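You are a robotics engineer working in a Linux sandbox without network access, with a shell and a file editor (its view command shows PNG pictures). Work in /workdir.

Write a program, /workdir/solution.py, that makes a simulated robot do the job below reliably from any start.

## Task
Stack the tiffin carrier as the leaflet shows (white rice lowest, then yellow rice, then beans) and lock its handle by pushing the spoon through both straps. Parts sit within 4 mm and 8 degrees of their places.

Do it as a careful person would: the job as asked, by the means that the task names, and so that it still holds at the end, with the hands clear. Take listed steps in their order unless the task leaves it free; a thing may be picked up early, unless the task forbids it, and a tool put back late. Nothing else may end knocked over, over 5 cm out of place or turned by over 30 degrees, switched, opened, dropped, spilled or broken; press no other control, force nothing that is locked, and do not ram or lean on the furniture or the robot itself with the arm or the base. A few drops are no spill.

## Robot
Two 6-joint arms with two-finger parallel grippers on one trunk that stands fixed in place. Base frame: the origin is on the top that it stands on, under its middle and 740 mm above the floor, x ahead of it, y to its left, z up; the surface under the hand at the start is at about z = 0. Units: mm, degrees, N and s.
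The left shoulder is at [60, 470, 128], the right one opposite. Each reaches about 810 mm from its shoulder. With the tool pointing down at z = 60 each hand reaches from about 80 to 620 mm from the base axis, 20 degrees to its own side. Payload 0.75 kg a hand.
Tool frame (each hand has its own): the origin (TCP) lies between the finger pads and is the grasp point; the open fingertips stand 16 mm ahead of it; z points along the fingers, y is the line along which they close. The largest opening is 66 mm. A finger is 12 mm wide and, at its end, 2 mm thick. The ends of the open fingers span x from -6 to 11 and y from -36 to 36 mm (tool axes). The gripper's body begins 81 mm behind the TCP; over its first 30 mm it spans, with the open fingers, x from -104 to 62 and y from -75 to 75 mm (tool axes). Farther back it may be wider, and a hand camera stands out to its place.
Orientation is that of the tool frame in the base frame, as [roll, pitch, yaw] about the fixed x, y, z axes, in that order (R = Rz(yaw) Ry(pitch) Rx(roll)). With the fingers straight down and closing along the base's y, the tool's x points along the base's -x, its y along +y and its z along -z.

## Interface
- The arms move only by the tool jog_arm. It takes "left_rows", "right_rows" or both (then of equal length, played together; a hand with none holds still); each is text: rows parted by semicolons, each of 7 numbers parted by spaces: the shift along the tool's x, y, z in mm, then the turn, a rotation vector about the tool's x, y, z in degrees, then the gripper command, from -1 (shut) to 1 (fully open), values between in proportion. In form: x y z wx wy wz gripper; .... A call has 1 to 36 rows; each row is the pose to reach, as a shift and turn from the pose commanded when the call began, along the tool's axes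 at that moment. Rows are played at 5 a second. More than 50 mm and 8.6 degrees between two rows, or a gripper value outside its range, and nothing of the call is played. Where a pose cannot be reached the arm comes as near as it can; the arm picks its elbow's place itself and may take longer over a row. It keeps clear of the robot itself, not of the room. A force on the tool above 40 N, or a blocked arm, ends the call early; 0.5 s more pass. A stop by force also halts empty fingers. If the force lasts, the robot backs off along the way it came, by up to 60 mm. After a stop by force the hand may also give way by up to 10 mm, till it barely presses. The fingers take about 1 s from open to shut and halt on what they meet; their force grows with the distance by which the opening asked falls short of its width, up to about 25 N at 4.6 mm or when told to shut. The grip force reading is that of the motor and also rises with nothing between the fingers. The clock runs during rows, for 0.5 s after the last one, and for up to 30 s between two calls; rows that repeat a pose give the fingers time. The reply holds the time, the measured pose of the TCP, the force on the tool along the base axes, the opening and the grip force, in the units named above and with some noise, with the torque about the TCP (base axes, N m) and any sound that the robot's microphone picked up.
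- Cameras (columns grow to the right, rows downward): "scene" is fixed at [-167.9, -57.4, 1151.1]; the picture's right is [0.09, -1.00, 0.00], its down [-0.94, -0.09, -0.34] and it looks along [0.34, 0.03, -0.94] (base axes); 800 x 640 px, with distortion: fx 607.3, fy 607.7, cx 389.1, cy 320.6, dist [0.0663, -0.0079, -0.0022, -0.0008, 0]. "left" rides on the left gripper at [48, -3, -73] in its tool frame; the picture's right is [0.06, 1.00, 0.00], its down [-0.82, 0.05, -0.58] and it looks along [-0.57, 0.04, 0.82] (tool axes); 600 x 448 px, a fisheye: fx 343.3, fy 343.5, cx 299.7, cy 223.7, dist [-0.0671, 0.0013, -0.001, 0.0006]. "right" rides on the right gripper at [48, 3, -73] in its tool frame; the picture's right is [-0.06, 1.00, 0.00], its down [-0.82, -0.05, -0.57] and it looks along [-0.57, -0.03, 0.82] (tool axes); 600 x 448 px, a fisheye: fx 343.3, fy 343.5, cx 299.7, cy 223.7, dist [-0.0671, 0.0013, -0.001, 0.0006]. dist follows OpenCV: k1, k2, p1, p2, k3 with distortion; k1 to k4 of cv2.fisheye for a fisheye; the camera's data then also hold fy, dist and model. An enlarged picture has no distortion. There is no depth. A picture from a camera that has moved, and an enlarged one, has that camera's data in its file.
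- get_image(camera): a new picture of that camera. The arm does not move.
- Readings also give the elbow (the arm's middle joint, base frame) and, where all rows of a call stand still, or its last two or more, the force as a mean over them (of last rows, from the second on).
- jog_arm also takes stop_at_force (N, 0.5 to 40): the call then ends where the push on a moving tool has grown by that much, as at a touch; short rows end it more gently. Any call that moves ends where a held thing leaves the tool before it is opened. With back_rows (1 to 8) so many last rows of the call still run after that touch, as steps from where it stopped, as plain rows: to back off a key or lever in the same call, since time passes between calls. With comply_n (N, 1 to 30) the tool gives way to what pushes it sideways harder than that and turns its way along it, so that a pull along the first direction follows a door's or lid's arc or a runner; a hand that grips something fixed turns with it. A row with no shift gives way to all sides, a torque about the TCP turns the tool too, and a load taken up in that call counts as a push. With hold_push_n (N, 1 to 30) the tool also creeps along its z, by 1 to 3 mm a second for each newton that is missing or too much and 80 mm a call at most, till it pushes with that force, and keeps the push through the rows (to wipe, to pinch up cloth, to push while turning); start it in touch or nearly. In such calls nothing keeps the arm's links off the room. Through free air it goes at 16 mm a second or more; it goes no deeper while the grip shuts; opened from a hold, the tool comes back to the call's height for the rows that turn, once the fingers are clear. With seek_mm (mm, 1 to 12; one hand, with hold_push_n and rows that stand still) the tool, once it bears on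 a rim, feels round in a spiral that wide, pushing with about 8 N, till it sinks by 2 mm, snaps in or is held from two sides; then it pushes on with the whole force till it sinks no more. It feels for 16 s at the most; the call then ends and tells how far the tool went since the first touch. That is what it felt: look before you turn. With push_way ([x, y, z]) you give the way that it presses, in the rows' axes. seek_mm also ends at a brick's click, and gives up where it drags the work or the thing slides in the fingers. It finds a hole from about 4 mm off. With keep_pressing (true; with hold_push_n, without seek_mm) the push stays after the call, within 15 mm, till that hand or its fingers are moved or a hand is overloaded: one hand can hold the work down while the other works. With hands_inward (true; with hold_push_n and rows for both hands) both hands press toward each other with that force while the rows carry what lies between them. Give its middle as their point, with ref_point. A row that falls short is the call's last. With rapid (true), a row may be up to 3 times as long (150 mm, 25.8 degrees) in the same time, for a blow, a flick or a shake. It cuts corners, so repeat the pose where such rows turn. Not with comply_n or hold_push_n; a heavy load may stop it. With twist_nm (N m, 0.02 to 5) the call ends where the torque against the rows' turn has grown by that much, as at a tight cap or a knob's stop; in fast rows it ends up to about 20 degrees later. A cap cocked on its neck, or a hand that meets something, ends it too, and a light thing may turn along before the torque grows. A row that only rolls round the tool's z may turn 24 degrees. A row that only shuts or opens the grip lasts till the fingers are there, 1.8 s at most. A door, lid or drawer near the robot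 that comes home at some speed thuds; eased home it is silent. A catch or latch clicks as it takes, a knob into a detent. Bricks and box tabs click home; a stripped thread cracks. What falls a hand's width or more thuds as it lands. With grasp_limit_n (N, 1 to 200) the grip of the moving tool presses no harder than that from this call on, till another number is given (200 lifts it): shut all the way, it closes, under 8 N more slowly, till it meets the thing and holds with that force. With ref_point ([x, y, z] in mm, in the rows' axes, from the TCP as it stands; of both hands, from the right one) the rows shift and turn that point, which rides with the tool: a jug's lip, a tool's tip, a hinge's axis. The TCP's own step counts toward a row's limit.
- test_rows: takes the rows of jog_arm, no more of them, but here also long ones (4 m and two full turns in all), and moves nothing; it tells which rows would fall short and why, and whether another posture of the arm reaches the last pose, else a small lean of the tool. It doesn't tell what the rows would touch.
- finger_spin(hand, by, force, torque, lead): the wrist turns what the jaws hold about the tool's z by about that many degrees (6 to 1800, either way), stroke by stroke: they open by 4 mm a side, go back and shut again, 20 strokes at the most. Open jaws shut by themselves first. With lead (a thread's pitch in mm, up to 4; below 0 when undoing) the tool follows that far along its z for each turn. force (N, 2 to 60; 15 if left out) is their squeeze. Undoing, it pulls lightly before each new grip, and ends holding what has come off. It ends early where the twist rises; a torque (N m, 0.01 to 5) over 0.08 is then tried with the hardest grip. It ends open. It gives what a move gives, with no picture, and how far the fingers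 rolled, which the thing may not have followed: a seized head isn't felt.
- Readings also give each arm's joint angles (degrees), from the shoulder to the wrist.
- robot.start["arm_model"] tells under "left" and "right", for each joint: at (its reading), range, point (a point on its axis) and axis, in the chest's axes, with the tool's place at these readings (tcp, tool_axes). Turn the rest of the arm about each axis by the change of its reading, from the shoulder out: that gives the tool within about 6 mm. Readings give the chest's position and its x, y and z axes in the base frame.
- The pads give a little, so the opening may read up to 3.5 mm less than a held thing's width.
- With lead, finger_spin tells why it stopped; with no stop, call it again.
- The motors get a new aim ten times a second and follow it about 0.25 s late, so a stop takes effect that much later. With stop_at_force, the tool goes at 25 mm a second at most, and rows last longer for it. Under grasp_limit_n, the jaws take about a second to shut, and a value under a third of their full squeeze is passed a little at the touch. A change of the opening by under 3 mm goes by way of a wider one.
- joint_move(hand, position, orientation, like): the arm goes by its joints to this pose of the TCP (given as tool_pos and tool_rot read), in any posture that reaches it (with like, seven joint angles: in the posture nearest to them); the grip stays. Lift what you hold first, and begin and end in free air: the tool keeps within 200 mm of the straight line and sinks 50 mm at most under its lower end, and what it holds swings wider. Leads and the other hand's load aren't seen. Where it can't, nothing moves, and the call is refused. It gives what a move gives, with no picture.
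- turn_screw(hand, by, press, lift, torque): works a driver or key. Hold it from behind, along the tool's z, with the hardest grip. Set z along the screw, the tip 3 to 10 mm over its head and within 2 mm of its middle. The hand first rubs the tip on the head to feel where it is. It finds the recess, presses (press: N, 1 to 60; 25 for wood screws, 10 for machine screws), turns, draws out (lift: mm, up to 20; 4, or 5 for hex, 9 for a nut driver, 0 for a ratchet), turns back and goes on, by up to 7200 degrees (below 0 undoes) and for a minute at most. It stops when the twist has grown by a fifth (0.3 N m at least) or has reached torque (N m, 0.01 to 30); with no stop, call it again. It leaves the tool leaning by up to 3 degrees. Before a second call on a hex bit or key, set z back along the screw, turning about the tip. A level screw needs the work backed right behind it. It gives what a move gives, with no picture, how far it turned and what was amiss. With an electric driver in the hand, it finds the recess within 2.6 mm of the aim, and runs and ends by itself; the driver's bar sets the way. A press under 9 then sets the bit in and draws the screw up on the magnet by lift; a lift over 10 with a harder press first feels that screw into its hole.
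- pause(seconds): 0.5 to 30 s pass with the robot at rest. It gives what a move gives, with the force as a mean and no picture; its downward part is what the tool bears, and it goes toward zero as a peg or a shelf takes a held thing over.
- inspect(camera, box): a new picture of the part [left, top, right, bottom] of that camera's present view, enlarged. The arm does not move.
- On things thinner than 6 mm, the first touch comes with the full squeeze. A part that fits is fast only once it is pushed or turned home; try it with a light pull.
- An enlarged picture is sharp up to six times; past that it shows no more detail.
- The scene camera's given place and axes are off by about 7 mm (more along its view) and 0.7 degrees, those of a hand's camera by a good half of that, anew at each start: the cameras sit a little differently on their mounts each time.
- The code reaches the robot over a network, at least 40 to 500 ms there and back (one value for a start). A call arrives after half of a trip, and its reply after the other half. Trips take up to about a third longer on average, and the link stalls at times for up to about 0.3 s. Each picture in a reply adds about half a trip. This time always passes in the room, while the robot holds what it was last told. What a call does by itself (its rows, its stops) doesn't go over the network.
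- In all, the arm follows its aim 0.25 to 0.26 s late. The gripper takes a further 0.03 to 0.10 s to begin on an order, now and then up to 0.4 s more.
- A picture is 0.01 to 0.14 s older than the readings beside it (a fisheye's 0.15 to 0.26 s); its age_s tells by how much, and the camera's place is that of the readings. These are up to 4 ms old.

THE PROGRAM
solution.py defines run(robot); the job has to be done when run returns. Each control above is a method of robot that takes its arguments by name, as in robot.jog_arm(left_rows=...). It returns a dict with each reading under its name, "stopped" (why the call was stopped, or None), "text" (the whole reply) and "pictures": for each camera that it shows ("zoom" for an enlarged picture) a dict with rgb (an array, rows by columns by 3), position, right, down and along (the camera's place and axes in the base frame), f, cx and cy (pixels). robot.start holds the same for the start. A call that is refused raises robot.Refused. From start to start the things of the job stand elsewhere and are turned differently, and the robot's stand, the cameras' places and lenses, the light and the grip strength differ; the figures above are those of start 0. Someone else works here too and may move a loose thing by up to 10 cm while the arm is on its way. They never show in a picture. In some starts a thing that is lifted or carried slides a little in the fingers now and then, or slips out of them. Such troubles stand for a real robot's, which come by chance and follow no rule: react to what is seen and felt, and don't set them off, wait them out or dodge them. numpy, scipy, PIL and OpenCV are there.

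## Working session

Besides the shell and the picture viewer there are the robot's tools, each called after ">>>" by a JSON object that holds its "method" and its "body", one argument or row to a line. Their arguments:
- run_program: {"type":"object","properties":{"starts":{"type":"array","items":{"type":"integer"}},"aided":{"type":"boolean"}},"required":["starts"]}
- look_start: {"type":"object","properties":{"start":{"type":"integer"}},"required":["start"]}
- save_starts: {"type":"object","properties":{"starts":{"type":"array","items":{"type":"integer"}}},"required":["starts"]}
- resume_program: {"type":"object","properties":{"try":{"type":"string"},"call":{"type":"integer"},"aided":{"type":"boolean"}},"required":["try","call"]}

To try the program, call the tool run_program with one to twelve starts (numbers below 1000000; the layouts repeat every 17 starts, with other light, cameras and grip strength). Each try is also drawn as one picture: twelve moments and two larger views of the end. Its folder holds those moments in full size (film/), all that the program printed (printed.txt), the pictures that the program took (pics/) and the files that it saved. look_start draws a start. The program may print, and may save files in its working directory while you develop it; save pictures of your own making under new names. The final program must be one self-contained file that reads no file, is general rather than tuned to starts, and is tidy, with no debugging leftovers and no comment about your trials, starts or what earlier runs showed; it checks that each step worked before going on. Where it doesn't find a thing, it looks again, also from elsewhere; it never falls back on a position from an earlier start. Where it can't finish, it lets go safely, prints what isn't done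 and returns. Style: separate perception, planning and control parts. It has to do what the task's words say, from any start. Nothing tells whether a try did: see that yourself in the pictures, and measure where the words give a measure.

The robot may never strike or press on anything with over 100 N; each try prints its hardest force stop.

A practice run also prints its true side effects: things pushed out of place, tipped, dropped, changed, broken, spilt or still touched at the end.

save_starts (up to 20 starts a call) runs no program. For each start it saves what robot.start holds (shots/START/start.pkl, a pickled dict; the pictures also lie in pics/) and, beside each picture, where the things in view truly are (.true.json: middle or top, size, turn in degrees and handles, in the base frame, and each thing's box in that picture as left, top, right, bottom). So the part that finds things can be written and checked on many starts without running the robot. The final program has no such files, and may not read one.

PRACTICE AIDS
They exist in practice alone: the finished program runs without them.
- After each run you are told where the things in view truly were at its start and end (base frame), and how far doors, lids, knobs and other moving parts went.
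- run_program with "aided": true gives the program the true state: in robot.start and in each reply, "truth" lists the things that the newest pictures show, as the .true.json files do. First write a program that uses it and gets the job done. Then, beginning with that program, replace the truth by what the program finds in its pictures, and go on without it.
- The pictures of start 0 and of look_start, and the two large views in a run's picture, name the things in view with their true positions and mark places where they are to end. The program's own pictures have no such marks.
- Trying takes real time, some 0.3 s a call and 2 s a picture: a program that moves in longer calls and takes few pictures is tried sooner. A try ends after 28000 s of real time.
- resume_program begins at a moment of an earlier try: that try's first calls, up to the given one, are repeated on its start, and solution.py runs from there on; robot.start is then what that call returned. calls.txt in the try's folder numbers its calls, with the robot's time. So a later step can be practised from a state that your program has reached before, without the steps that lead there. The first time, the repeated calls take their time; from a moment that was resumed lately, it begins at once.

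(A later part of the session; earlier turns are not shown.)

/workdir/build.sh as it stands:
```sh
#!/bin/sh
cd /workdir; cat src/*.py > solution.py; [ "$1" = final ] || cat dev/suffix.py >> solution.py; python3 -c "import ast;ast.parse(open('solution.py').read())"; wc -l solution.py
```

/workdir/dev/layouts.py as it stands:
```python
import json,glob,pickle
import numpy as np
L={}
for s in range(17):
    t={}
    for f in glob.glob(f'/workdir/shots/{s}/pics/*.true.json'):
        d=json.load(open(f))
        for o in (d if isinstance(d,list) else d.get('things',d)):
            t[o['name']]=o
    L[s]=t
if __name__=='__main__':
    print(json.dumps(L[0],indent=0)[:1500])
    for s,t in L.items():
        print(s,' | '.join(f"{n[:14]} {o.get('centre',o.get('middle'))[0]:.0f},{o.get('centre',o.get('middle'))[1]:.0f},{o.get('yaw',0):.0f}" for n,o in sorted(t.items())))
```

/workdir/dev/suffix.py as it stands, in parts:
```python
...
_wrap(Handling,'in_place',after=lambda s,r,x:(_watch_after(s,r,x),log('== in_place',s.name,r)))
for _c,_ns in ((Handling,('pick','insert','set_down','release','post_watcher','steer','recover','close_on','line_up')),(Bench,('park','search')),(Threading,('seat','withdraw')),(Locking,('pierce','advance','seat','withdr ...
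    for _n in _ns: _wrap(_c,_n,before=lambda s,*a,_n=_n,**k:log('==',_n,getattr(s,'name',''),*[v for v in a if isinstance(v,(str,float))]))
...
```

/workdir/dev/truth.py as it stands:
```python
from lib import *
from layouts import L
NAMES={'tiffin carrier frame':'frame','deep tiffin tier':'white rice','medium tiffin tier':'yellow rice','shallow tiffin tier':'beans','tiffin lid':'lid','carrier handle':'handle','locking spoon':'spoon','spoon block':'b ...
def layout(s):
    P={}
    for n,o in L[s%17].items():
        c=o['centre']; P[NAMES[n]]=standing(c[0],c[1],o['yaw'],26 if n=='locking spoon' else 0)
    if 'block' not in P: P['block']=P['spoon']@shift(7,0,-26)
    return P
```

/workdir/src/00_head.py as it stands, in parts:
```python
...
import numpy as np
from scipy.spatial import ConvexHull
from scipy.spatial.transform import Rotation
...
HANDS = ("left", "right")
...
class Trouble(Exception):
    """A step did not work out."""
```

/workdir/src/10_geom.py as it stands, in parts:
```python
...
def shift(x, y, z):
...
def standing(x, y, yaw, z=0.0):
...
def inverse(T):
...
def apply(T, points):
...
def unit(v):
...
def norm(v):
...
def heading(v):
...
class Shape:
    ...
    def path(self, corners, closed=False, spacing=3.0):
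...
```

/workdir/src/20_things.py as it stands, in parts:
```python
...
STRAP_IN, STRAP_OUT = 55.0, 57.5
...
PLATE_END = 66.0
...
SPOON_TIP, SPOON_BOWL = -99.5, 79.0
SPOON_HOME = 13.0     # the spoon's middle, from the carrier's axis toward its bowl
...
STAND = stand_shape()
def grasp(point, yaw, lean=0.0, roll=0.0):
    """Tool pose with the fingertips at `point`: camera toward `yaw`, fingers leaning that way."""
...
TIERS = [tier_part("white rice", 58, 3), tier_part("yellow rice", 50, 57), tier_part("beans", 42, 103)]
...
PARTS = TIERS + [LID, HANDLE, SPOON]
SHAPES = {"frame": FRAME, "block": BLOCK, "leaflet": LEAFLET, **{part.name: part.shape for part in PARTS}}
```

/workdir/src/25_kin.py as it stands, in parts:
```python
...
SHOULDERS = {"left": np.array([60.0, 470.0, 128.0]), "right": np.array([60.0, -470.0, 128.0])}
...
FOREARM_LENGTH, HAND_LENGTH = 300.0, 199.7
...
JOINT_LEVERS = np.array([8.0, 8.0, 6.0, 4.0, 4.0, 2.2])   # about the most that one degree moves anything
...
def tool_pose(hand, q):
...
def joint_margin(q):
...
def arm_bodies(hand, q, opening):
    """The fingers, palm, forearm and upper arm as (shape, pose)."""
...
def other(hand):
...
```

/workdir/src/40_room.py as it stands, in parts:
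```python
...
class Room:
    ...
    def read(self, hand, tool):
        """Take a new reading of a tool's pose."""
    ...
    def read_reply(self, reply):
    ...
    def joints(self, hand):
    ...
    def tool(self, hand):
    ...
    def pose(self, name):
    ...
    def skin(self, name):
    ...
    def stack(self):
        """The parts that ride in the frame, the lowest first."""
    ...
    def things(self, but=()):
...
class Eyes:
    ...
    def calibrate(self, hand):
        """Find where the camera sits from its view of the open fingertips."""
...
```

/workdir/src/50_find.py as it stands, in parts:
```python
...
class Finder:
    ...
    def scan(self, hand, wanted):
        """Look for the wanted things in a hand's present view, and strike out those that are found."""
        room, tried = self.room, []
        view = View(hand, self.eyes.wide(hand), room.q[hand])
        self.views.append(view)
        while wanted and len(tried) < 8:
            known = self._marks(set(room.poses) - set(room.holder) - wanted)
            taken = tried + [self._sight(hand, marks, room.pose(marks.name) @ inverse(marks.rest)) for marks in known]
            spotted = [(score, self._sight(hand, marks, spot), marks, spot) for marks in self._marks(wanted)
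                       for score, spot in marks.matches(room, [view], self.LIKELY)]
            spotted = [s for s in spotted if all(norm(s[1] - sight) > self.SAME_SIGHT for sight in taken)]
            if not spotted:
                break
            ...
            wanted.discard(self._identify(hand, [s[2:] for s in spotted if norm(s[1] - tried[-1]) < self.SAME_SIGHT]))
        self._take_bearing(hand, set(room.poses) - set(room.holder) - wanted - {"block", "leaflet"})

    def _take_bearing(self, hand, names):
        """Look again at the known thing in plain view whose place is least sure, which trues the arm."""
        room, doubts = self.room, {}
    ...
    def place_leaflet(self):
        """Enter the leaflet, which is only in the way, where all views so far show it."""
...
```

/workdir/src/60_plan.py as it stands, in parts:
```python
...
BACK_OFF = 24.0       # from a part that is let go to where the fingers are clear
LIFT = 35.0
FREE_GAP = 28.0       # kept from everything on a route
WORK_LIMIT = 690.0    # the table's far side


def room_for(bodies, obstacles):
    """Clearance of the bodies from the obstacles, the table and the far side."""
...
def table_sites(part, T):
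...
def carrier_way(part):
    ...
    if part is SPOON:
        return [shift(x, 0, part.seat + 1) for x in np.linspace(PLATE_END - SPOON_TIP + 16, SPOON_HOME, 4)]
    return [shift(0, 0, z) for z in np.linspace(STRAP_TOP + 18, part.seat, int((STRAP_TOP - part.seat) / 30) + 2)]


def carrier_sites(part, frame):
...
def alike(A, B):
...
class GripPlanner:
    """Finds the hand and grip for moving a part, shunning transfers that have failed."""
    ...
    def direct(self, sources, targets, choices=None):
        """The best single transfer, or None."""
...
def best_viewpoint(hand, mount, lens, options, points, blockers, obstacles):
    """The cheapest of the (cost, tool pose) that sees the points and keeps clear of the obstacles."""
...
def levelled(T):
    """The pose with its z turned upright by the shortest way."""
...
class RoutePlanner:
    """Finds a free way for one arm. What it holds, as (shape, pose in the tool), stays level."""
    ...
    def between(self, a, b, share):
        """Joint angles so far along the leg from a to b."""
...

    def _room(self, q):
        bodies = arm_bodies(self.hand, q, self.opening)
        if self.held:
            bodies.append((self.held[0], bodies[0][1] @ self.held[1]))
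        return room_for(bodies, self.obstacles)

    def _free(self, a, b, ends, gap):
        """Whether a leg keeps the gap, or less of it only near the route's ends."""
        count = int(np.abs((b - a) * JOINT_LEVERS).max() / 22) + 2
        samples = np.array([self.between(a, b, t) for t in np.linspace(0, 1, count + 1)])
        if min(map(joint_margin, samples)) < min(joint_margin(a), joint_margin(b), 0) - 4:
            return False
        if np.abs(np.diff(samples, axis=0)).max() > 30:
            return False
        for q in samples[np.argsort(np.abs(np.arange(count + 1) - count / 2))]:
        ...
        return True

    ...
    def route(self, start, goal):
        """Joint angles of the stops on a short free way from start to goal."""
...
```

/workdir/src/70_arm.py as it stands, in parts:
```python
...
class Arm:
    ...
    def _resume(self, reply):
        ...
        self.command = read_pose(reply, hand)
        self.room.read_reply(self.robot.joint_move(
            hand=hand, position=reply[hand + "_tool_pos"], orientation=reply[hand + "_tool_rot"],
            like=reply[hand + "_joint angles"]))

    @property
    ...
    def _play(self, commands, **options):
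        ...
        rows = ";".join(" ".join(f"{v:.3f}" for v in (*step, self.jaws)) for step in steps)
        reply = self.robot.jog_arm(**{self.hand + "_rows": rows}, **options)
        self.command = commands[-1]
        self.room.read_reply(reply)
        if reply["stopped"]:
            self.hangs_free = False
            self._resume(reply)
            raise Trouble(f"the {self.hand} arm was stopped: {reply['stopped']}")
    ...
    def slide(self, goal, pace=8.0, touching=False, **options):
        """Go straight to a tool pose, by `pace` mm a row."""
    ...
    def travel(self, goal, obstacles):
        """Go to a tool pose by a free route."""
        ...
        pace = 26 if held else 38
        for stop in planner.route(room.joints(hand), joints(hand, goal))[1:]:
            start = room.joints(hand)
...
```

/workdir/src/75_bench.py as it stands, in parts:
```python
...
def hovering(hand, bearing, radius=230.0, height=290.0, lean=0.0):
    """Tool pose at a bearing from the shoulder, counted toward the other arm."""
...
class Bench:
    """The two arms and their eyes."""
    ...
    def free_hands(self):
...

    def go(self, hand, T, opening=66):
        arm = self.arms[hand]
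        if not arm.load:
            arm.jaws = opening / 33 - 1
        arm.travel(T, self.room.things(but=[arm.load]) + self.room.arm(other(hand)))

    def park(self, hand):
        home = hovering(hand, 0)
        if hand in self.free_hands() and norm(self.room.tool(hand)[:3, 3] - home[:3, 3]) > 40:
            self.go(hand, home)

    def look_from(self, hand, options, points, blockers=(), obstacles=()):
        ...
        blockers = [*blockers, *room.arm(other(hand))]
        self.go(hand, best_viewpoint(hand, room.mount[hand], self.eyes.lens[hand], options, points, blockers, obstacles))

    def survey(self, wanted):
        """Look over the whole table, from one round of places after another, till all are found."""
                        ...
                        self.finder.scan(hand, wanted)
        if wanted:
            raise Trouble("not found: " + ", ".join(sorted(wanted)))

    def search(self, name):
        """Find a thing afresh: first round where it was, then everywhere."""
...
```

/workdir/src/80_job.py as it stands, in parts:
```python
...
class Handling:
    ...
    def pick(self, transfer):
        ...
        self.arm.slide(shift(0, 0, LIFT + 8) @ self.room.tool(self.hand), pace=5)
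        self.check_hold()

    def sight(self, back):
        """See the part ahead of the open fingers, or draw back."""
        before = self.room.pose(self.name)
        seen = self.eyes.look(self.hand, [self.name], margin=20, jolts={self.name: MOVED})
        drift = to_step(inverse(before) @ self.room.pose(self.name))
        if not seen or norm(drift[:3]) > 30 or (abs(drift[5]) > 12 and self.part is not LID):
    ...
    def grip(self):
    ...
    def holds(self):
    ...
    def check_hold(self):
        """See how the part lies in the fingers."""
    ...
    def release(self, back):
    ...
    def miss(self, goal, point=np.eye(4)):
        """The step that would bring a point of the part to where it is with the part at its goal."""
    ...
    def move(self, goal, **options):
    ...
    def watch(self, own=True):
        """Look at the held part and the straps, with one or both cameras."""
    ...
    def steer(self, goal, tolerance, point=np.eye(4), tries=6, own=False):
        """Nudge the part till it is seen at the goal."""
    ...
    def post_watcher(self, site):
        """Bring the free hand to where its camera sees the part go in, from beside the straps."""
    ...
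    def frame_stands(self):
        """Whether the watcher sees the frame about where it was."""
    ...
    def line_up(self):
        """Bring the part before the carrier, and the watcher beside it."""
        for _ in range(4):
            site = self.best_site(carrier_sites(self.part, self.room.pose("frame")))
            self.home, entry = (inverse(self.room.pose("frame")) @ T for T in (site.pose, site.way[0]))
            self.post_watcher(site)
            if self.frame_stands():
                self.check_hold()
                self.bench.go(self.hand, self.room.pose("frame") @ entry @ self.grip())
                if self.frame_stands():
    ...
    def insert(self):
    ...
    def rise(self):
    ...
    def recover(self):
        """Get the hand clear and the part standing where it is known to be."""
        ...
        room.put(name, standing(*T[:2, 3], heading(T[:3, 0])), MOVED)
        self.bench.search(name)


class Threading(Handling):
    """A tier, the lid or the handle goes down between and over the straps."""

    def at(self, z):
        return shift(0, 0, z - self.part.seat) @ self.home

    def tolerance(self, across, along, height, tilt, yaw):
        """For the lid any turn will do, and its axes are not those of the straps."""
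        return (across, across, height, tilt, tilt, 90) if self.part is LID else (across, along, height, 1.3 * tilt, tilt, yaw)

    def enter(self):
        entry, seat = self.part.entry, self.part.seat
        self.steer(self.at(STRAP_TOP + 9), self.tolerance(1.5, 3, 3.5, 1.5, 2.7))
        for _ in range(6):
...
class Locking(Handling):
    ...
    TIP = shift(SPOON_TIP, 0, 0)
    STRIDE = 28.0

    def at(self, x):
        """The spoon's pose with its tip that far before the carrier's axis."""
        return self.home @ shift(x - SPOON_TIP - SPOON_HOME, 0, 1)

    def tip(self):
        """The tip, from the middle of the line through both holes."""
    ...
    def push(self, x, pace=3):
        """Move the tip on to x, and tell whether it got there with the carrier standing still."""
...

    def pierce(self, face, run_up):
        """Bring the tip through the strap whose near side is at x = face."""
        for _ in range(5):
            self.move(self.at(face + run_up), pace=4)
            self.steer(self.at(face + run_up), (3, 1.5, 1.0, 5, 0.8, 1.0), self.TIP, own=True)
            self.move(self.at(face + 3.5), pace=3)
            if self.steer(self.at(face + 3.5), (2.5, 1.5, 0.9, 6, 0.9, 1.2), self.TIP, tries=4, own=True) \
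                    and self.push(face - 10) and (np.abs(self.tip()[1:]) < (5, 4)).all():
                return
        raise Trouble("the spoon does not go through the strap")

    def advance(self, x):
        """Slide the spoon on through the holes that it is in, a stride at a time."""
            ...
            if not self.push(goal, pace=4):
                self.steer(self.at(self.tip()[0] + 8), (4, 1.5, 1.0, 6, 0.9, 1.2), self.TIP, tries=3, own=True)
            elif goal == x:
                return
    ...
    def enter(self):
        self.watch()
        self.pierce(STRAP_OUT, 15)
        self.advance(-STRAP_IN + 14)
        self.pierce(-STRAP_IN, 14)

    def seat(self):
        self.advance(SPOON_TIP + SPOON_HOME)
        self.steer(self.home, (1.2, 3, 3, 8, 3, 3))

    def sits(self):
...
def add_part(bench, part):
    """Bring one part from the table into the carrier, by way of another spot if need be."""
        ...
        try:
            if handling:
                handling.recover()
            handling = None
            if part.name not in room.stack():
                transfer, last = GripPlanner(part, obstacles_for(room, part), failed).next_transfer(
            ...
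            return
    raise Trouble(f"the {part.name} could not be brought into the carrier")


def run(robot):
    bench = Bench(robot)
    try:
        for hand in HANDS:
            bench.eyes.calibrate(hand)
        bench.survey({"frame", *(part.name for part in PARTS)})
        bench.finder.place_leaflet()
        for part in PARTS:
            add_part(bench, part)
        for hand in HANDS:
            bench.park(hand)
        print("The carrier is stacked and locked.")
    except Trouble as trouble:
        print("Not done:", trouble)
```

```bash
cd /workdir && sed -i 's/np.linspace(PLATE_END - SPOON_TIP + 16, SPOON_HOME, 4)/np.linspace(PLATE_END - SPOON_TIP + 16, SPOON_HOME, 8)/' src/60_plan.py && cd dev && (python3 t_plan.py 0 1 2 3 4 5 6 7 8 > /tmp/p1.txt 2>&1 & python3 t_plan.py 9 10 11 12 13 14 15 16 > /tmp/p2.txt 2>&1; wait; cat /tmp/p1.txt /tmp/p2.txt | sed 's/tilt/t/g' | cut -c1-420); cat t_route.py; python3 -c "
from truth import *
for s in range(17):
    P=layout(s); print(s, ' '.join(f'{n[:3]}({T[0,3]:.0f},{T[1,3]:.0f},{heading(T[:3,0]):.0f})' for n,T in P.items() if n!='block'))"
```

```text
0 14s whi:r c0.3 t0 m36/21 r4(1s) | yel:r c4.0 t32 m14/45 r3(0s) | bea:r c0.0 t0 m31/24 r4(1s) | lid:r c1.9 t0 m30/22 r3(1s) | han:l c0.9 t24 m33/21 r3(1s) | spo:r c1.5 t0 m11/35 r3(0s)
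1 34s whi:l c1.4 t0 m24/6 r3(0s) | yel:l c0.9 t0 m37/9 r3(0s) | bea:l c0.2 t8 m29/22 r3(0s) | lid:r c6.9 t40 m27/13 RELAY r c2.7 t0 m42/30[270.   0.] then l c2.7 t8 m24/13 r4(1s) | han:l c0.5 t11 m30/14 r3(0s) | spo:- RELAY r c0.3 t8 m19/34[320. -50.] then l c0.3 t16 m33/41 r4(0s)
2 21s whi:l c1.1 t0 m14/16 r4(0s) | yel:l c0.2 t0 m28/18 r3(1s) | bea:l c0.0 t0 m38/20 r3(0s) | lid:l c3.6 t16 m16/24 r4(0s) | han:l c0.1 t8 m25/24 r3(0s) | spo:- RELAY r c0.4 t0 m20/28[270.   0.] then l c0.3 t16 m26/45 r5(2s)
3 22s whi:r c4.6 t32 m17/14 r5(11s) | yel:l c3.6 t24 m40/11 r3(0s) | bea:l c1.9 t24 m32/17 r3(0s) | lid:r c4.3 t24 m30/16 r3(0s) | han:l c2.8 t33 m13/20 r4(0s) | spo:r c0.7 t8 m14/41 r3(0s)
4 22s whi:l c3.6 t0 m18/4 r3(0s) | yel:l c0.8 t0 m46/10 r3(0s) | bea:l c0.2 t8 m33/23 r3(0s) | lid:r c4.5 t24 m30/17 r4(1s) | han:l c0.4 t11 m27/17 r4(3s) | spo:- RELAY r c0.4 t16 m27/33[270. -50.] then l c0.5 t8 m33/41 r3(1s)
5 17s whi:r c4.3 t32 m42/20 r5(3s) | yel:l c0.2 t0 m46/18 r4(1s) | bea:l c0.0 t0 m35/20 r3(0s) | lid:r c4.2 t24 m28/24 r3(1s) | han:l c0.1 t8 m41/28 r3(0s) | spo:r c0.4 t16 m17/36 r2(0s)
6 53s whi:- RELAY r c0.5 t0 m46/30[120. 100.] then l c0.5 t0 m45/15 r4(1s) | yel:l c0.3 t0 m37/16 r3(1s) | bea:l c0.1 t0 m31/19 r4(0s) | lid:- RELAY r c2.0 t0 m34/25[320.   0.] then l c2.0 t0 m23/18 r4(0s) | han:l c1.2 t22 m19/19 r3(1s) | spo:- RELAY r c0.5 t0 m16/24[320.   0.] then l c0.3 t16 m35/46 r3(1s)
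7 13s whi:l c3.4 t0 m40/1 r3(0s) | yel:l c1.5 t0 m35/6 r3(0s) | bea:l c0.2 t8 m22/19 r3(1s) | lid:r c4.9 t24 m33/10 r3(1s) | han:l c0.6 t16 m31/16 r3(0s) | spo:r c0.3 t16 m23/48 r2(0s)
8 44s whi:l c3.9 t8 m19/26 r4(2s) | yel:l c0.2 t0 m42/23 r4(1s) | bea:l c0.0 t0 m34/25 r4(1s) | lid:r c9.2 t40 m27/5 RELAY r c1.9 t0 m29/26[320.   0.] then l c1.9 t0 m23/27 r6(2s) | han:l c0.0 t0 m33/22 r5(2s) | spo:r c0.7 t16 m19/45 r3(0s)
9 34s whi:r c0.8 t0 m48/12 r4(1s) | yel:- RELAY l c0.4 t0 m25/32[270. -50.] then r c0.4 t0 m32/14 r4(1s) | bea:l c6.8 t40 m48/7 RELAY l c0.1 t0 m43/35[220. -50.] then r c0.2 t0 m32/16 r4(2s) | lid:r c2.6 t8 m32/19 r3(0s) | han:r c0.6 t18 m19/25 r4(0s) | spo:r c0.3 t16 m25/27 r4(2s)
10 18s whi:l c2.2 t0 m22/18 r4(3s) | yel:l c0.2 t0 m28/19 r3(1s) | bea:l c2.6 t24 m15/50 r3(0s) | lid:r c3.6 t16 m41/16 r3(0s) | han:l c0.1 t0 m45/18 r3(1s) | spo:r c0.3 t16 m28/48 r2(0s)
11 55s whi:l c0.5 t0 m23/23 r4(1s) | yel:l c0.2 t0 m45/25 r4(1s) | bea:l c0.0 t0 m32/26 r3(1s) | lid:l c7.2 t40 m9/54 RELAY r c1.9 t0 m46/24[220.  50.] then l c1.9 t0 m40/27 r4(1s) | han:l c0.0 t0 m47/22 r3(1s) | spo:l c5.9 t16 m9/28 RELAY r c0.4 t16 m21/33[370.  50.] then l c0.5 t8 m26/37 r5(2s)
12 12s whi:l c0.6 t0 m31/15 r4(0s) | yel:l c0.3 t0 m49/17 r4(1s) | bea:l c0.0 t0 m46/19 r3(1s) | lid:r c1.9 t0 m26/19 r4(0s) | han:l c0.2 t8 m34/20 r5(1s) | spo:r c1.9 t8 m39/9 r3(0s)
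13 70s whi:l c5.9 t40 m18/7 RELAY r c4.0 t0 m49/38[370. -50.] then l c5.8 t40 m29/7 NOROUTE | yel:l c11.0 t32 m39/-2 RELAY l c3.8 t0 m34/36[520. 350.] then l c5.6 t40 m27/10 r4(1s) | bea:l c4.3 t40 m12/18 r3(0s) | lid:r c13.0 t40 m22/-4 RELAY r c5.2 t0 m40/25[320.   0.] then l c6.4 t32 m33/10 r3(0s) | han:l c3.9 t33 m8/9 r3(0s) | spo:- RELAY r c0.5 t0 m18/35[ 370. -100.] then l c0.3 t16 m26/42 r5(1s)
14 28s whi:l c0.6 t0 m22/21 r3(0s) | yel:l c0.2 t0 m26/22 r3(1s) | bea:l c0.0 t0 m31/24 r3(1s) | lid:r c4.4 t24 m28/20 r3(1s) | han:l c0.1 t0 m31/17 r4(2s) | spo:- RELAY r c4.3 t0 m17/49[ 220. -100.] then l c4.6 t16 m16/20 r5(1s)
15 55s whi:l c0.3 t0 m24/22 r3(0s) | yel:l c1.1 t0 m25/26 r5(2s) | bea:l c0.0 t0 m23/27 r3(1s) | lid:r c6.3 t32 m25/12 RELAY r c1.9 t0 m29/24[220.  50.] then l c1.9 t0 m40/30 r4(1s) | han:l c0.0 t0 m41/25 r4(1s) | spo:- RELAY r c0.5 t8 m20/28[220.   0.] then l c0.3 t16 m32/35 r3(1s)
16 38s whi:r c5.7 t40 m44/10 RELAY r c3.0 t0 m46/32[ 120. -200.] then l c4.8 t40 m20/27 r4(1s) | yel:l c3.5 t24 m43/12 r3(0s) | bea:l c2.0 t16 m15/8 r5(11s) | lid:r c4.1 t24 m25/23 r3(0s) | han:l c1.7 t29 m28/16 r3(0s) | spo:r c0.3 t16 m27/53 r2(0s)
from truth import *
def home(h): return joints(h,grasp(SHOULDERS[h]*[1,1,0]+[220,0,300],0))
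for s in (4,8,10):
    P=layout(s); part=TIERS[0]
    obd={n:(SHAPES[n],T) for n,T in P.items() if n!=part.name}; obd['stand']=(STAND,np.eye(4)); ob=list(obd.values())
    t=GripPlanner(part,ob).direct(table_sites(part,P[part.name]),carrier_sites(part,P['frame']))
    rp=RoutePlanner(t.hand,part.width,ob+arm_bodies(other(t.hand),home(other(t.hand)),66),(part.shape,inverse(t.grip)))
    a,b=joints(t.hand,t.source.way[0]@t.grip),joints(t.hand,t.target.way[0]@t.grip)
    print(s,a,b,rp._room(a),rp._room(b))
    for height, radius in itertools.product((220, 290, 350), (700, 420, 330)):
        st=rp._detour(a, height, radius) + rp._detour(b, height, radius)[::-1]
        print(height,radius,len(st),rp._shortfall(st,100),[round(rp._shortfall([x,y],100)) if rp._shortfall([x,y],100)<1e9 else 'inf' for x,y in zip(st,st[1:])])
0 fra(229,-57,-44) whi(328,-232,-95) yel(278,173,11) bea(408,-34,143) lid(309,-496,117) han(445,255,108) spo(193,-303,-116) lea(595,-393,-91)
1 fra(419,81,178) whi(245,15,-180) yel(380,474,61) bea(115,199,-57) lid(322,-211,-52) han(516,306,-31) spo(159,-272,-70) lea(625,-238,-97)
2 fra(393,138,102) whi(159,-52,80) yel(266,472,-158) bea(203,165,22) lid(307,-100,0) han(242,312,141) spo(64,-258,-93) lea(528,-236,-95)
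3 fra(406,-13,15) whi(227,-84,153) yel(484,261,31) bea(240,141,124) lid(401,-355,-90) han(595,72,-25) spo(256,-310,-120) lea(604,-248,-93)
4 fra(359,40,166) whi(200,-96,-98) yel(468,377,64) bea(279,286,131) lid(374,-184,-178) han(484,159,95) spo(264,-348,-77) lea(658,-228,-91)
5 fra(252,69,-59) whi(206,-128,95) yel(379,419,-61) bea(74,232,60) lid(358,-119,59) han(365,248,14) spo(287,-357,-109) lea(579,-233,-92)
6 fra(407,138,169) whi(207,-183,-92) yel(275,377,-149) bea(231,-21,-53) lid(434,-372,156) han(269,169,94) spo(231,-397,-114) lea(657,-263,-90)
7 fra(377,42,-91) whi(222,-17,-172) yel(271,416,64) bea(152,202,-117) lid(391,-123,-59) han(472,198,109) spo(228,-349,-69) lea(604,-165,-92)
8 fra(276,141,-77) whi(387,-53,-152) yel(360,470,172) bea(469,120,29) lid(312,-250,-137) han(253,303,15) spo(142,-152,-98) lea(612,-202,-90)
9 fra(425,-102,160) whi(168,-12,167) yel(272,491,175) bea(328,330,-101) lid(415,-344,19) han(261,111,19) spo(295,-271,-97) lea(651,-204,-90)
10 fra(211,66,106) whi(194,-116,-2) yel(252,409,-175) bea(523,15,146) lid(350,-115,-8) han(340,279,-39) spo(298,-323,-89) lea(555,-321,-86)
11 fra(335,186,13) whi(292,29,-171) yel(406,522,-177) bea(230,338,-91) lid(355,-178,-58) han(464,347,-83) spo(132,-142,-117) lea(620,-247,-100)
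12 fra(180,-15,-11) whi(497,144,101) yel(502,346,90) bea(310,241,-155) lid(421,-85,173) han(348,103,6) spo(284,-215,-113) lea(647,-182,-94)
13 fra(499,26,-84) whi(170,-124,-43) yel(236,342,85) bea(282,112,86) lid(381,-358,-48) han(405,291,126) spo(239,-398,-109) lea(584,-310,-88)
14 fra(270,76,2) whi(152,-121,12) yel(224,399,-159) bea(131,236,103) lid(315,-336,-93) han(432,122,-178) spo(183,-333,-69) lea(563,-216,-92)
15 fra(97,143,43) whi(244,-63,84) yel(95,312,-172) bea(263,172,-90) lid(269,-341,14) han(323,339,19) spo(118,-296,-124) lea(492,-119,-94)
16 fra(401,-5,-112) whi(412,-397,-16) yel(323,440,71) bea(223,-6,104) lid(401,-191,16) han(159,166,32) spo(286,-196,-96) lea(655,-271,-90)
```

```bash
cd /workdir/dev && cat > t_route.py <<'E'
from truth import *
import time
def home(h): return joints(h,grasp(SHOULDERS[h]*[1,1,0]+[220,0,300],0))
P=layout(13); part=TIERS[0]
ob=[(SHAPES[n],T) for n,T in P.items() if n!=part.name]+[(STAND,np.eye(4))]
gp=GripPlanner(part,ob); tg=carrier_sites(part,P['frame'])
for src in (P[part.name],standing(370,-50,90),standing(370,-50,60)):
    t=gp.direct(table_sites(part,src),tg)
    if not t: continue
    rp=RoutePlanner(t.hand,part.widths[0],ob+arm_bodies(other(t.hand),home(other(t.hand)),66),(part.shape,inverse(t.grip)))
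    a,b=joints(t.hand,t.source.way[0]@t.grip),joints(t.hand,t.target.way[0]@t.grip)
    print(t.cost,a,b,rp._room(a),rp._room(b))
    t0=time.time()
    try: print(np.array(rp.route(a,b)))
    except Trouble as e: print(e)
    print(time.time()-t0)
E
python3 t_route.py
```

```text
5.885597282850137 [-65.52  46.1  -37.18 -39.62  87.93 -78.56] [-56.24  39.24 -57.09  20.94  73.58 148.04] 34.999999999999964 17.9999999999998
[[-65.52  46.1  -37.18 -39.62  87.93 -78.56]
 [-65.52  44.87 -45.7  -39.81  95.44 -84.79]
 [-50.52 -16.99  42.52 -41.23  75.24 -67.69]
 [-56.24  -5.5    8.88  25.08  53.99 138.83]
 [-56.24  39.24 -57.09  20.94  73.58 148.04]]
10.352883338928223
5.8194071385378 [-71.77  37.92 -22.17  35.19  47.98 120.35] [-56.24  39.24 -57.09  20.94  73.58 148.04] 35.00000000000008 17.9999999999998
[[-71.77  37.92 -22.17  35.19  47.98 120.35]
 [-71.24  18.22 -39.45  20.63  76.74 149.28]
 [-56.24  39.24 -57.09  20.94  73.58 148.04]]
0.37380361557006836
6.524552910695254 [-63.46  26.99  -3.74  -3.62  26.82   5.18] [-54.91  36.05 -51.98  16.8   69.49 -25.62] 34.999999999999964 18.00000000000003
[[-63.46  26.99  -3.74  -3.62  26.82   5.18]
 [-63.46  22.82 -34.66  -1.85  61.88   2.82]
 [-54.91  36.05 -51.98  16.8   69.49 -25.62]]
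0.2658364772796631
```

```bash
cd /workdir && cp -r src /tmp/src_015 && python3 - <<'E'
p='src/60_plan.py'; s=open(p).read()
i=s.index('    def _free(self, a, b, ends, gap):')
s=s[:i]+'''    def _clear(self, q, ends, gap):
        """Whether a posture keeps the gap, or less of it only near the route's ends."""
        place = tool_pose(self.hand, q)[:3, 3]
        return self._room(q) >= min([gap] + [room - 3 + norm(place - end) / 6 for end, room in ends])

    def _free(self, a, b, ends, gap):
        count = int(np.abs((b - a) * JOINT_LEVERS).max() / 22) + 2
        samples = np.array([self.between(a, b, t) for t in np.linspace(0, 1, count + 1)])
        return (min(map(joint_margin, samples)) > min(joint_margin(a), joint_margin(b), 0) - 4
                and np.abs(np.diff(samples, axis=0)).max() < 30
                and all(self._clear(samples[i], ends, gap) for i in np.argsort(np.arange(count + 1) % 4)))

    def _exits(self, q):
        """Stops on the way out of a posture: higher up, nearer to the shoulder and aside."""
        T = tool_pose(self.hand, q)
        inward = (SHOULDERS[self.hand] + HAND_LENGTH * T[:3, 2] - T[:3, 3]) * [1, 1, 0]
        for height, radius, swing in itertools.product((T[2, 3], T[2, 3] + 50, 220, 290, 350), (700, 430, 330, 240),
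                                                       (0, -15, 15)):
            step = max(height - T[2, 3], 0) * Z + max(norm(inward) - radius, 0) * unit(inward)
            yield joints(self.hand, shift(*step) @ T) + (swing, 0, 0, 0, 0, 0)

    def _scattered(self, start, goal, count):
        """Stops at random round the route's ends."""
        for q in np.random.default_rng(0).uniform(np.minimum(start, goal) - 30, np.maximum(start, goal) + 30, (count, 6)):
            load = self.held and self.held[1]
            yield joints(self.hand, levelled(tool_pose(self.hand, q) @ load) @ inverse(load)) if self.held else q

    def route(self, start, goal):
        """Joint angles of the stops on a short free way from start to goal."""
        ends = [(tool_pose(self.hand, q)[:3, 3], self._room(q)) for q in (start, goal)]
        if self._free(start, goal, ends, FREE_GAP):
            return [goal]
        for gap, count in ((FREE_GAP, 0), (FREE_GAP * 0.6, 150)):
            stops = np.unique([*self._exits(start), *self._exits(goal), *self._scattered(start, goal, count)], axis=0)
            stops = np.array([start, goal] + [q for q in stops if joint_margin(q) > 0 and self._clear(q, ends, gap)])
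            lengths = np.linalg.norm((stops[:, None] - stops) * JOINT_LEVERS, axis=2) + 40
            free = functools.lru_cache(None)(lambda i, j: self._free(stops[i], stops[j], ends, gap))
            for _ in range(300):
                onward, way = dijkstra(lengths, indices=1, return_predecessors=True)[1], [0]
                while onward[way[-1]] >= 0:
                    way.append(onward[way[-1]])
                blocked = next((leg for leg in zip(way, way[1:]) if not free(*leg)), None)
                if blocked is None:
                    break
                lengths[blocked] = lengths[blocked[::-1]] = np.inf
            if way[-1] == 1 and blocked is None:
                return stops[way[1:]]
        raise NoWay(f"the {self.hand} arm finds no free way")
'''
open(p,'w').write(s)
p='src/00_head.py'; s=open(p).read()
s=s.replace("from scipy.spatial import ConvexHull","from scipy.sparse.csgraph import dijkstra\nfrom scipy.spatial import ConvexHull")
s=s.replace('''    """A step did not work out."""
''','''    """A step did not work out."""


class NoWay(Trouble):
    """An arm cannot get to where it should."""
''')
open(p,'w').write(s)
p='src/70_arm.py'; s=open(p).read()
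s=s.replace("joints(hand, goal))[1:]:","joints(hand, goal)):")
open(p,'w').write(s)
E
cd dev; python3 t_route.py; cat > t_route2.py <<'E'
from truth import *
import time
def home(h): return joints(h,grasp(SHOULDERS[h]*[1,1,0]+[220,0,300],0))
P=layout(13); part=TIERS[0]
ob=[(SHAPES[n],T) for n,T in P.items() if n!=part.name]+[(STAND,np.eye(4))]
gp=GripPlanner(part,ob); tg=carrier_sites(part,P['frame'])
for yaw in (0,30,120,150):
    t=gp.direct(table_sites(part,standing(370,-50,yaw)),tg)
    if not t: continue
    rp=RoutePlanner(t.hand,part.widths[0],ob+arm_bodies(other(t.hand),home(other(t.hand)),66),(part.shape,inverse(t.grip)))
    a,b=joints(t.hand,t.source.way[0]@t.grip),joints(t.hand,t.target.way[0]@t.grip)
    t0=time.time()
    try: r=len(rp.route(a,b))
    except Trouble as e: r=e
    print(yaw,t.cost,a,b,r,time.time()-t0)
E
python3 t_route2.py
```

```text
5.885597282850137 [-65.52  46.1  -37.18 -39.62  87.93 -78.56] [-56.24  39.24 -57.09  20.94  73.58 148.04] 34.999999999999964 17.9999999999998
the left arm finds no free way
13.234915733337402
5.8194071385378 [-71.77  37.92 -22.17  35.19  47.98 120.35] [-56.24  39.24 -57.09  20.94  73.58 148.04] 35.00000000000008 17.9999999999998
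[[-71.24  18.22 -39.45  20.63  76.74 149.28]
 [-56.24  39.24 -57.09  20.94  73.58 148.04]]
0.5371763706207275
6.524552910695254 [-63.46  26.99  -3.74  -3.62  26.82   5.18] [-54.91  36.05 -51.98  16.8   69.49 -25.62] 34.999999999999964 18.00000000000003
[[-63.46  22.82 -34.66  -1.85  61.88   2.82]
 [-54.91  36.05 -51.98  16.8   69.49 -25.62]]
0.7081122398376465
0 5.8194071385378 [-47.96  34.15 -15.44 -42.73  64.31 -91.12] [-56.24  39.24 -57.09  20.94  73.58 148.04] the left arm finds no free way 13.271695852279663
30 5.882610259015409 [-54.16  27.39  -4.41 -39.6   42.27  65.91] [-54.91  36.05 -51.98  16.8   69.49 -25.62] 2 1.0102910995483398
120 6.4542544794141135 [-73.49  55.08 -54.27  37.91  75.11 107.1 ] [-55.09  34.41 -48.45  17.13  67.73 153.61] 2 0.4163246154785156
150 9.525553722926494 [ 42.08  17.54  11.64  47.33  52.95 -92.91] [ 52.63  40.45 -59.96   0.94  69.52  -1.38] 2 0.7203259468078613
```

```bash
cd /workdir && python3 - <<'E'
p='src/60_plan.py'; s=open(p).read()
s=s.replace("for gap, count in ((FREE_GAP, 0), (FREE_GAP * 0.6, 150)):","for gap, count, power in ((FREE_GAP, 0, 1), (FREE_GAP * 0.7, 400, 2)):")
s=s.replace("lengths = np.linalg.norm((stops[:, None] - stops) * JOINT_LEVERS, axis=2) + 40","lengths = np.linalg.norm((stops[:, None] - stops) * JOINT_LEVERS, axis=2) ** power + 200 ** power")
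s=s.replace("            for _ in range(300):\n                onward","            for _ in range(60 + count):\n                onward")
open(p,'w').write(s)
E
cd dev; python3 t_route.py | grep -v "^\[\|^ \["; python3 t_route2.py
```

```text
5.885597282850137 [-65.52  46.1  -37.18 -39.62  87.93 -78.56] [-56.24  39.24 -57.09  20.94  73.58 148.04] 34.999999999999964 17.9999999999998
5.338162422180176
5.8194071385378 [-71.77  37.92 -22.17  35.19  47.98 120.35] [-56.24  39.24 -57.09  20.94  73.58 148.04] 35.00000000000008 17.9999999999998
0.5213658809661865
6.524552910695254 [-63.46  26.99  -3.74  -3.62  26.82   5.18] [-54.91  36.05 -51.98  16.8   69.49 -25.62] 34.999999999999964 18.00000000000003
0.44078683853149414
0 5.8194071385378 [-47.96  34.15 -15.44 -42.73  64.31 -91.12] [-56.24  39.24 -57.09  20.94  73.58 148.04] 5 2.918630838394165
30 5.882610259015409 [-54.16  27.39  -4.41 -39.6   42.27  65.91] [-54.91  36.05 -51.98  16.8   69.49 -25.62] 2 0.7496483325958252
120 6.4542544794141135 [-73.49  55.08 -54.27  37.91  75.11 107.1 ] [-55.09  34.41 -48.45  17.13  67.73 153.61] 2 0.3793373107910156
150 9.525553722926494 [ 42.08  17.54  11.64  47.33  52.95 -92.91] [ 52.63  40.45 -59.96   0.94  69.52  -1.38] 2 0.623093843460083
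```

```bash
cd /workdir && python3 - <<'E'
def sub(p,a,b):
    s=open(p).read(); assert s.count(a)==1,(p,a,s.count(a)); open(p,'w').write(s.replace(a,b))
P='src/60_plan.py'
sub(P,'''FREE_GAP = 28.0       # kept from everything on a route
''','''FREE_GAP = 28.0       # kept from everything on a route
CRUISE = 68.0         # kept over the table on a route, since loose things may have been moved
''')
sub(P,'''    def _room(self, q):
        bodies = arm_bodies(self.hand, q, self.opening)
        if self.held:
            bodies.append((self.held[0], bodies[0][1] @ self.held[1]))
        return room_for(bodies, self.obstacles)

    def _clear(self, q, ends, gap):
        """Whether a posture keeps the gap, or less of it only near the route's ends."""
        place = tool_pose(self.hand, q)[:3, 3]
        return self._room(q) >= min([gap] + [room - 3 + norm(place - end) / 6 for end, room in ends])
''','''    def _room(self, q):
        """The tool's place, the arm's clearance and the height of its lowest point."""
        bodies = arm_bodies(self.hand, q, self.opening)
        if self.held:
            bodies.append((self.held[0], bodies[0][1] @ self.held[1]))
        return (bodies[0][1][:3, 3], room_for(bodies, self.obstacles),
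                min(apply(T, shape.skin)[:, 2].min() for shape, T in bodies))

    def _clear(self, q, ends, gap):
        """Whether a posture keeps the gap and the height, or less of them only near the route's ends."""
        place, room, height = self._room(q)
        return (room >= min([gap] + [least - 3 + norm(place - end) / 6 for end, least, _ in ends])
                and height >= min([CRUISE] + [lowest - 6 + norm((place - end)[:2]) / 2 for end, _, lowest in ends]))
''')
sub(P,"ends = [(tool_pose(self.hand, q)[:3, 3], self._room(q)) for q in (start, goal)]","ends = [self._room(start), self._room(goal)]")
sub(P,'''            load = self.held and self.held[1]
            yield joints(self.hand, levelled(tool_pose(self.hand, q) @ load) @ inverse(load)) if self.held else q
''','''            if self.held:
                q = joints(self.hand, levelled(tool_pose(self.hand, q) @ self.held[1]) @ inverse(self.held[1]))
            yield q
''')
sub(P,'''        return [shift(x, 0, part.seat + 1) for x''','''        return [shift(x, 0, part.seat + 2) for x''')

P='src/70_arm.py'
sub(P,'''        self.room.read_reply(self.robot.joint_move(
            hand=hand, position=reply[hand + "_tool_pos"], orientation=reply[hand + "_tool_rot"],
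            like=reply[hand + "_joint angles"]))
''','''        with contextlib.suppress(self.robot.Refused):
            self.room.read_reply(self.robot.joint_move(
                hand=hand, position=reply[hand + "_tool_pos"], orientation=reply[hand + "_tool_rot"],
                like=reply[hand + "_joint angles"]))
''')
sub(P,'''        reply = self.robot.jog_arm(**{self.hand + "_rows": rows}, **options)
''','''        try:
            reply = self.robot.jog_arm(**{self.hand + "_rows": rows}, **options)
        except self.robot.Refused as refusal:
            self.hangs_free = False
            raise Trouble(f"a move of the {self.hand} arm was refused: {refusal}") from refusal
''')

P='src/75_bench.py'
sub(P,'''    def go(self, hand, T, opening=66):
        arm = self.arms[hand]
        if not arm.load:
            arm.jaws = opening / 33 - 1
        arm.travel(T, self.room.things(but=[arm.load]) + self.room.arm(other(hand)))

    def park(self, hand):
        home = hovering(hand, 0)
        if hand in self.free_hands() and norm(self.room.tool(hand)[:3, 3] - home[:3, 3]) > 40:
            self.go(hand, home)
''','''    def go(self, hand, T, opening=66, insist=True):
        """Bring a hand to a pose. If need be, the other arm makes way for it."""
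        arm = self.arms[hand]
        if not arm.load:
            arm.jaws = opening / 33 - 1
        try:
            arm.travel(T, self.room.things(but=[arm.load]) + self.room.arm(other(hand)))
        except NoWay:
            if not (insist and self.park(other(hand), insist=False)):
                raise
            self.go(hand, T, opening, insist=False)

    def park(self, hand, insist=True):
        """Send a free hand home, and tell whether it had to move."""
        home = hovering(hand, 0)
        away = hand in self.free_hands() and norm(self.room.tool(hand)[:3, 3] - home[:3, 3]) > 40
        if away:
            self.go(hand, home, insist=insist)
        return away
''')
sub(P,'''        self.go(hand, best_viewpoint(hand, room.mount[hand], self.eyes.lens[hand], options, points, blockers, obstacles))
''','''        for _ in range(4):
            T = best_viewpoint(hand, room.mount[hand], self.eyes.lens[hand], options, points, blockers, obstacles)
            with contextlib.suppress(NoWay):
                return self.go(hand, T)
            options = [option for option in options if norm(option[1][:3, 3] - T[:3, 3]) > 120]
        raise NoWay(f"the {hand} hand finds no way to a place to look from")
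''')

P='src/80_job.py'
sub(P,'''                self.check_hold()
                self.bench.go(self.hand, self.room.pose("frame") @ entry @ self.grip())
                if self.frame_stands():
''','''                self.check_hold()
                post = self.room.tool(self.watcher)
                self.bench.go(self.hand, self.room.pose("frame") @ entry @ self.grip())
                if not alike(post, self.room.tool(self.watcher)):
                    self.post_watcher(site)
                if self.frame_stands():
''')
sub(P,'''    def at(self, x):
        """The spoon's pose with its tip that far before the carrier's axis."""
        return self.home @ shift(x - SPOON_TIP - SPOON_HOME, 0, 1)
''','''    def at(self, x, above=0.0):
        """The spoon's pose with its tip that far before the carrier's axis."""
        return shift(0, 0, above) @ self.home @ shift(x - SPOON_TIP - SPOON_HOME, 0, 0)
''')
sub(P,'''    def pierce(self, face, run_up):
        """Bring the tip through the strap whose near side is at x = face."""
        for _ in range(5):
            self.move(self.at(face + run_up), pace=4)
            self.steer(self.at(face + run_up), (3, 1.5, 1.0, 5, 0.8, 1.0), self.TIP, own=True)
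            self.move(self.at(face + 3.5), pace=3)
            if self.steer(self.at(face + 3.5), (2.5, 1.5, 0.9, 6, 0.9, 1.2), self.TIP, tries=4, own=True) \\
                    and self.push(face - 10) and (np.abs(self.tip()[1:]) < (5, 4)).all():
                return
        raise Trouble("the spoon does not go through the strap")
''','''    def aim(self, x, above=0.0, tries=5):
        return self.steer(self.at(x, above), (2.2, 1.5, 0.9 + above / 4, 6, 0.9, 1.2), self.TIP, tries, own=True)

    def mount_ledge(self):
        """Bring the tip from well above onto the end of the handle's plate, which lies before the first hole."""
        self.move(self.at(PLATE_END + 7, 4), pace=4)
        self.aim(PLATE_END + 7, 4)
        self.move(self.at(STRAP_OUT + 5, 4), pace=3)

    def pierce(self, face):
        """Bring the tip through the strap whose near side is at x = face."""
        for _ in range(6):
            if self.tip()[0] > PLATE_END - 1 or (face > 0 and self.tip()[2] < -3):
                self.mount_ledge()
            if self.aim(face + 4) and self.push(face - 10) and (np.abs(self.tip()[1:]) < (5, 4)).all():
                return
            self.move(self.at(face + 5, 1), pace=3)
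            self.watch()
        raise Trouble("the spoon does not go through the strap")
''')
sub(P,'''                self.steer(self.at(self.tip()[0] + 8), (4, 1.5, 1.0, 6, 0.9, 1.2), self.TIP, tries=3, own=True)
''','''                self.aim(self.tip()[0] + 8, tries=3)
''')
sub(P,'''        self.pierce(STRAP_OUT, 15)
        self.advance(-STRAP_IN + 14)
        self.pierce(-STRAP_IN, 14)
''','''        self.pierce(STRAP_OUT)
        self.advance(-STRAP_IN + 8)
        self.pierce(-STRAP_IN)
''')
sub(P,'''        self.steer(self.home, (1.2, 3, 3, 8, 3, 3))
''','''        self.steer(self.home, (1.2, 3, 3, 8, 3, 3))
''')
E
grep -n "self.home, entry" -B3 -A3 src/80_job.py; grep -n "def sits" -A3 src/80_job.py
```

```text
169-        """Bring the part before the carrier, and the watcher beside it."""
170-        for _ in range(4):
171-            site = self.best_site(carrier_sites(self.part, self.room.pose("frame")))
172:            self.home, entry = (inverse(self.room.pose("frame")) @ T for T in (site.pose, site.way[0]))
173-            self.post_watcher(site)
174-            if self.frame_stands():
175-                self.check_hold()
270:    def sits(self):
271-        T = self.in_carrier()
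272-        return norm(T[:2, 3]) < 3.5 and abs(T[2, 3] - self.part.seat) < 1.8 and tilt_of(T) < 2
273-
--
345:    def sits(self):
346-        return (np.abs(self.miss(self.home)) < (3, 3.5, 3.5, 15, 4, 4)).all()
347-
348-    def withdraw(self):
```

```bash
cd /workdir && cat > /tmp/ed.py <<'E'
def sub(p,a,b):
    p='/workdir/src/'+p if '/' not in p else p
    s=open(p).read(); assert s.count(a)==1,(p,a,s.count(a)); open(p,'w').write(s.replace(a,b))
E
python3 - <<'E'
import sys; sys.path.insert(0,'/tmp')
from ed import sub
P='80_job.py'
sub(P,"self.steer(self.home, (1.2, 3, 3, 8, 3, 3))","self.steer(self.at(self.END, -1), (1.2, 3, 3, 8, 3, 3))")
sub(P,"self.advance(SPOON_TIP + SPOON_HOME)","self.advance(self.END)")
sub(P,"(np.abs(self.miss(self.home)) < (3, 3.5, 3.5, 15, 4, 4)).all()","(np.abs(self.miss(self.at(self.END, -2))) < (3, 3.5, 3.5, 15, 4, 4)).all()")
sub(P,"    STRIDE = 28.0\n","    STRIDE, END = 28.0, SPOON_TIP + SPOON_HOME\n")
sub(P,"shift(x - SPOON_TIP - SPOON_HOME, 0, 0)","shift(x - self.END, 0, 0)")
sub(P,'''        self.bench.search(name)


class Threading''','''        self.bench.search(name)

    def abandon(self):
        """Let go of the part on the table, or else on whatever is below it."""
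        if self.holds():
            with contextlib.suppress(Trouble):
                self.recover()
        if self.holds():
            with contextlib.suppress(Trouble):
                drop = self.room.skin(self.name)[:, 2].min()
                self.arm.slide(shift(0, 0, -drop) @ self.room.tool(self.hand), pace=5, touching=True, stop_at_force=10)
            self.release(BACK_OFF)
        self.rise()


class Threading''')
sub(P,'''            return
    raise Trouble(f"the {part.name} could not''','''            return
    if handling:
        handling.abandon()
    raise Trouble(f"the {part.name} could not''')
s=open('/workdir/src/80_job.py').read(); i=s.index('def run(robot):')
open('/workdir/src/80_job.py','w').write(s[:i]+'''def run(robot):
    bench = Bench(robot)
    try:
        for hand in HANDS:
            bench.eyes.calibrate(hand)
        bench.survey(set(SHAPES) - {"block"})
        for part in PARTS:
            add_part(bench, part)
    except Trouble as trouble:
        print("Giving up:", trouble)
    for hand in HANDS:
        with contextlib.suppress(Trouble):
            bench.park(hand)
    missing = [part.name for part in PARTS if part.name not in bench.room.stack()]
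    print("Not in the carrier: " + ", ".join(missing) if missing else "The carrier is stacked and locked.")
''')
sub('75_bench.py','''        if wanted:
            raise Trouble("not found''','''        if wanted - {"leaflet"}:
            raise Trouble("not found''')
sub('50_find.py','''- wanted - {"block", "leaflet"})
''','''- wanted - {"block", "leaflet"})
        if wanted == {"leaflet"} and self.place_leaflet():
            wanted.clear()
''')
E
grep -n "suppress\|finally" src/75_bench.py; sed -i "s/(Locking,('pierce','advance','seat','withdraw'))/(Locking,('pierce','mount_ledge','advance','seat','withdraw'))/" dev/suffix.py; ./build.sh; cd dev;  (python3 t_plan.py 1 3 6 8 9 > /tmp/p1.txt 2>&1 & python3 t_plan.py 2 4 13 14 16 > /tmp/p2.txt 2>&1; wait; cat /tmp/p1.txt /tmp/p2.txt | grep -o "^[0-9]* [0-9]*s\|r[0-9]*([0-9]*s)\|NOROUTE\|Error.*" | tr '\n' ' ')
```

```text
54:            with contextlib.suppress(NoWay):
66:                    with contextlib.suppress(Trouble):
78:                with contextlib.suppress(Trouble):
2108 solution.py
1 26s r2(1s) r2(0s) r2(1s) r2(1s) r2(0s) r2(1s) 3 12s r5(3s) r2(0s) r2(1s) r2(0s) r2(0s) r2(1s) 6 39s r2(1s) r2(1s) r2(0s) r2(0s) r2(1s) r2(1s) 8 34s r2(1s) r2(0s) r2(1s) r4(4s) r2(2s) r2(0s) 9 29s r2(1s) r2(1s) r2(1s) r2(1s) r2(0s) r5(4s) 2 19s r2(1s) r2(0s) r2(1s) r2(1s) r2(0s) r3(4s) 4 21s r2(0s) r2(0s) r2(1s) r2(1s) r3(3s) r3(4s) 13 48s NOROUTE r2(0s) r2(0s) r2(0s) r2(0s) r4(4s) 14 27s r2(1s) r2(0s) r2(1s) r2(1s) r2(3s) r3(5s) 16 24s r2(1s) r2(0s) r4(3s) r2(0s) r2(1s) r1(0s) 
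```

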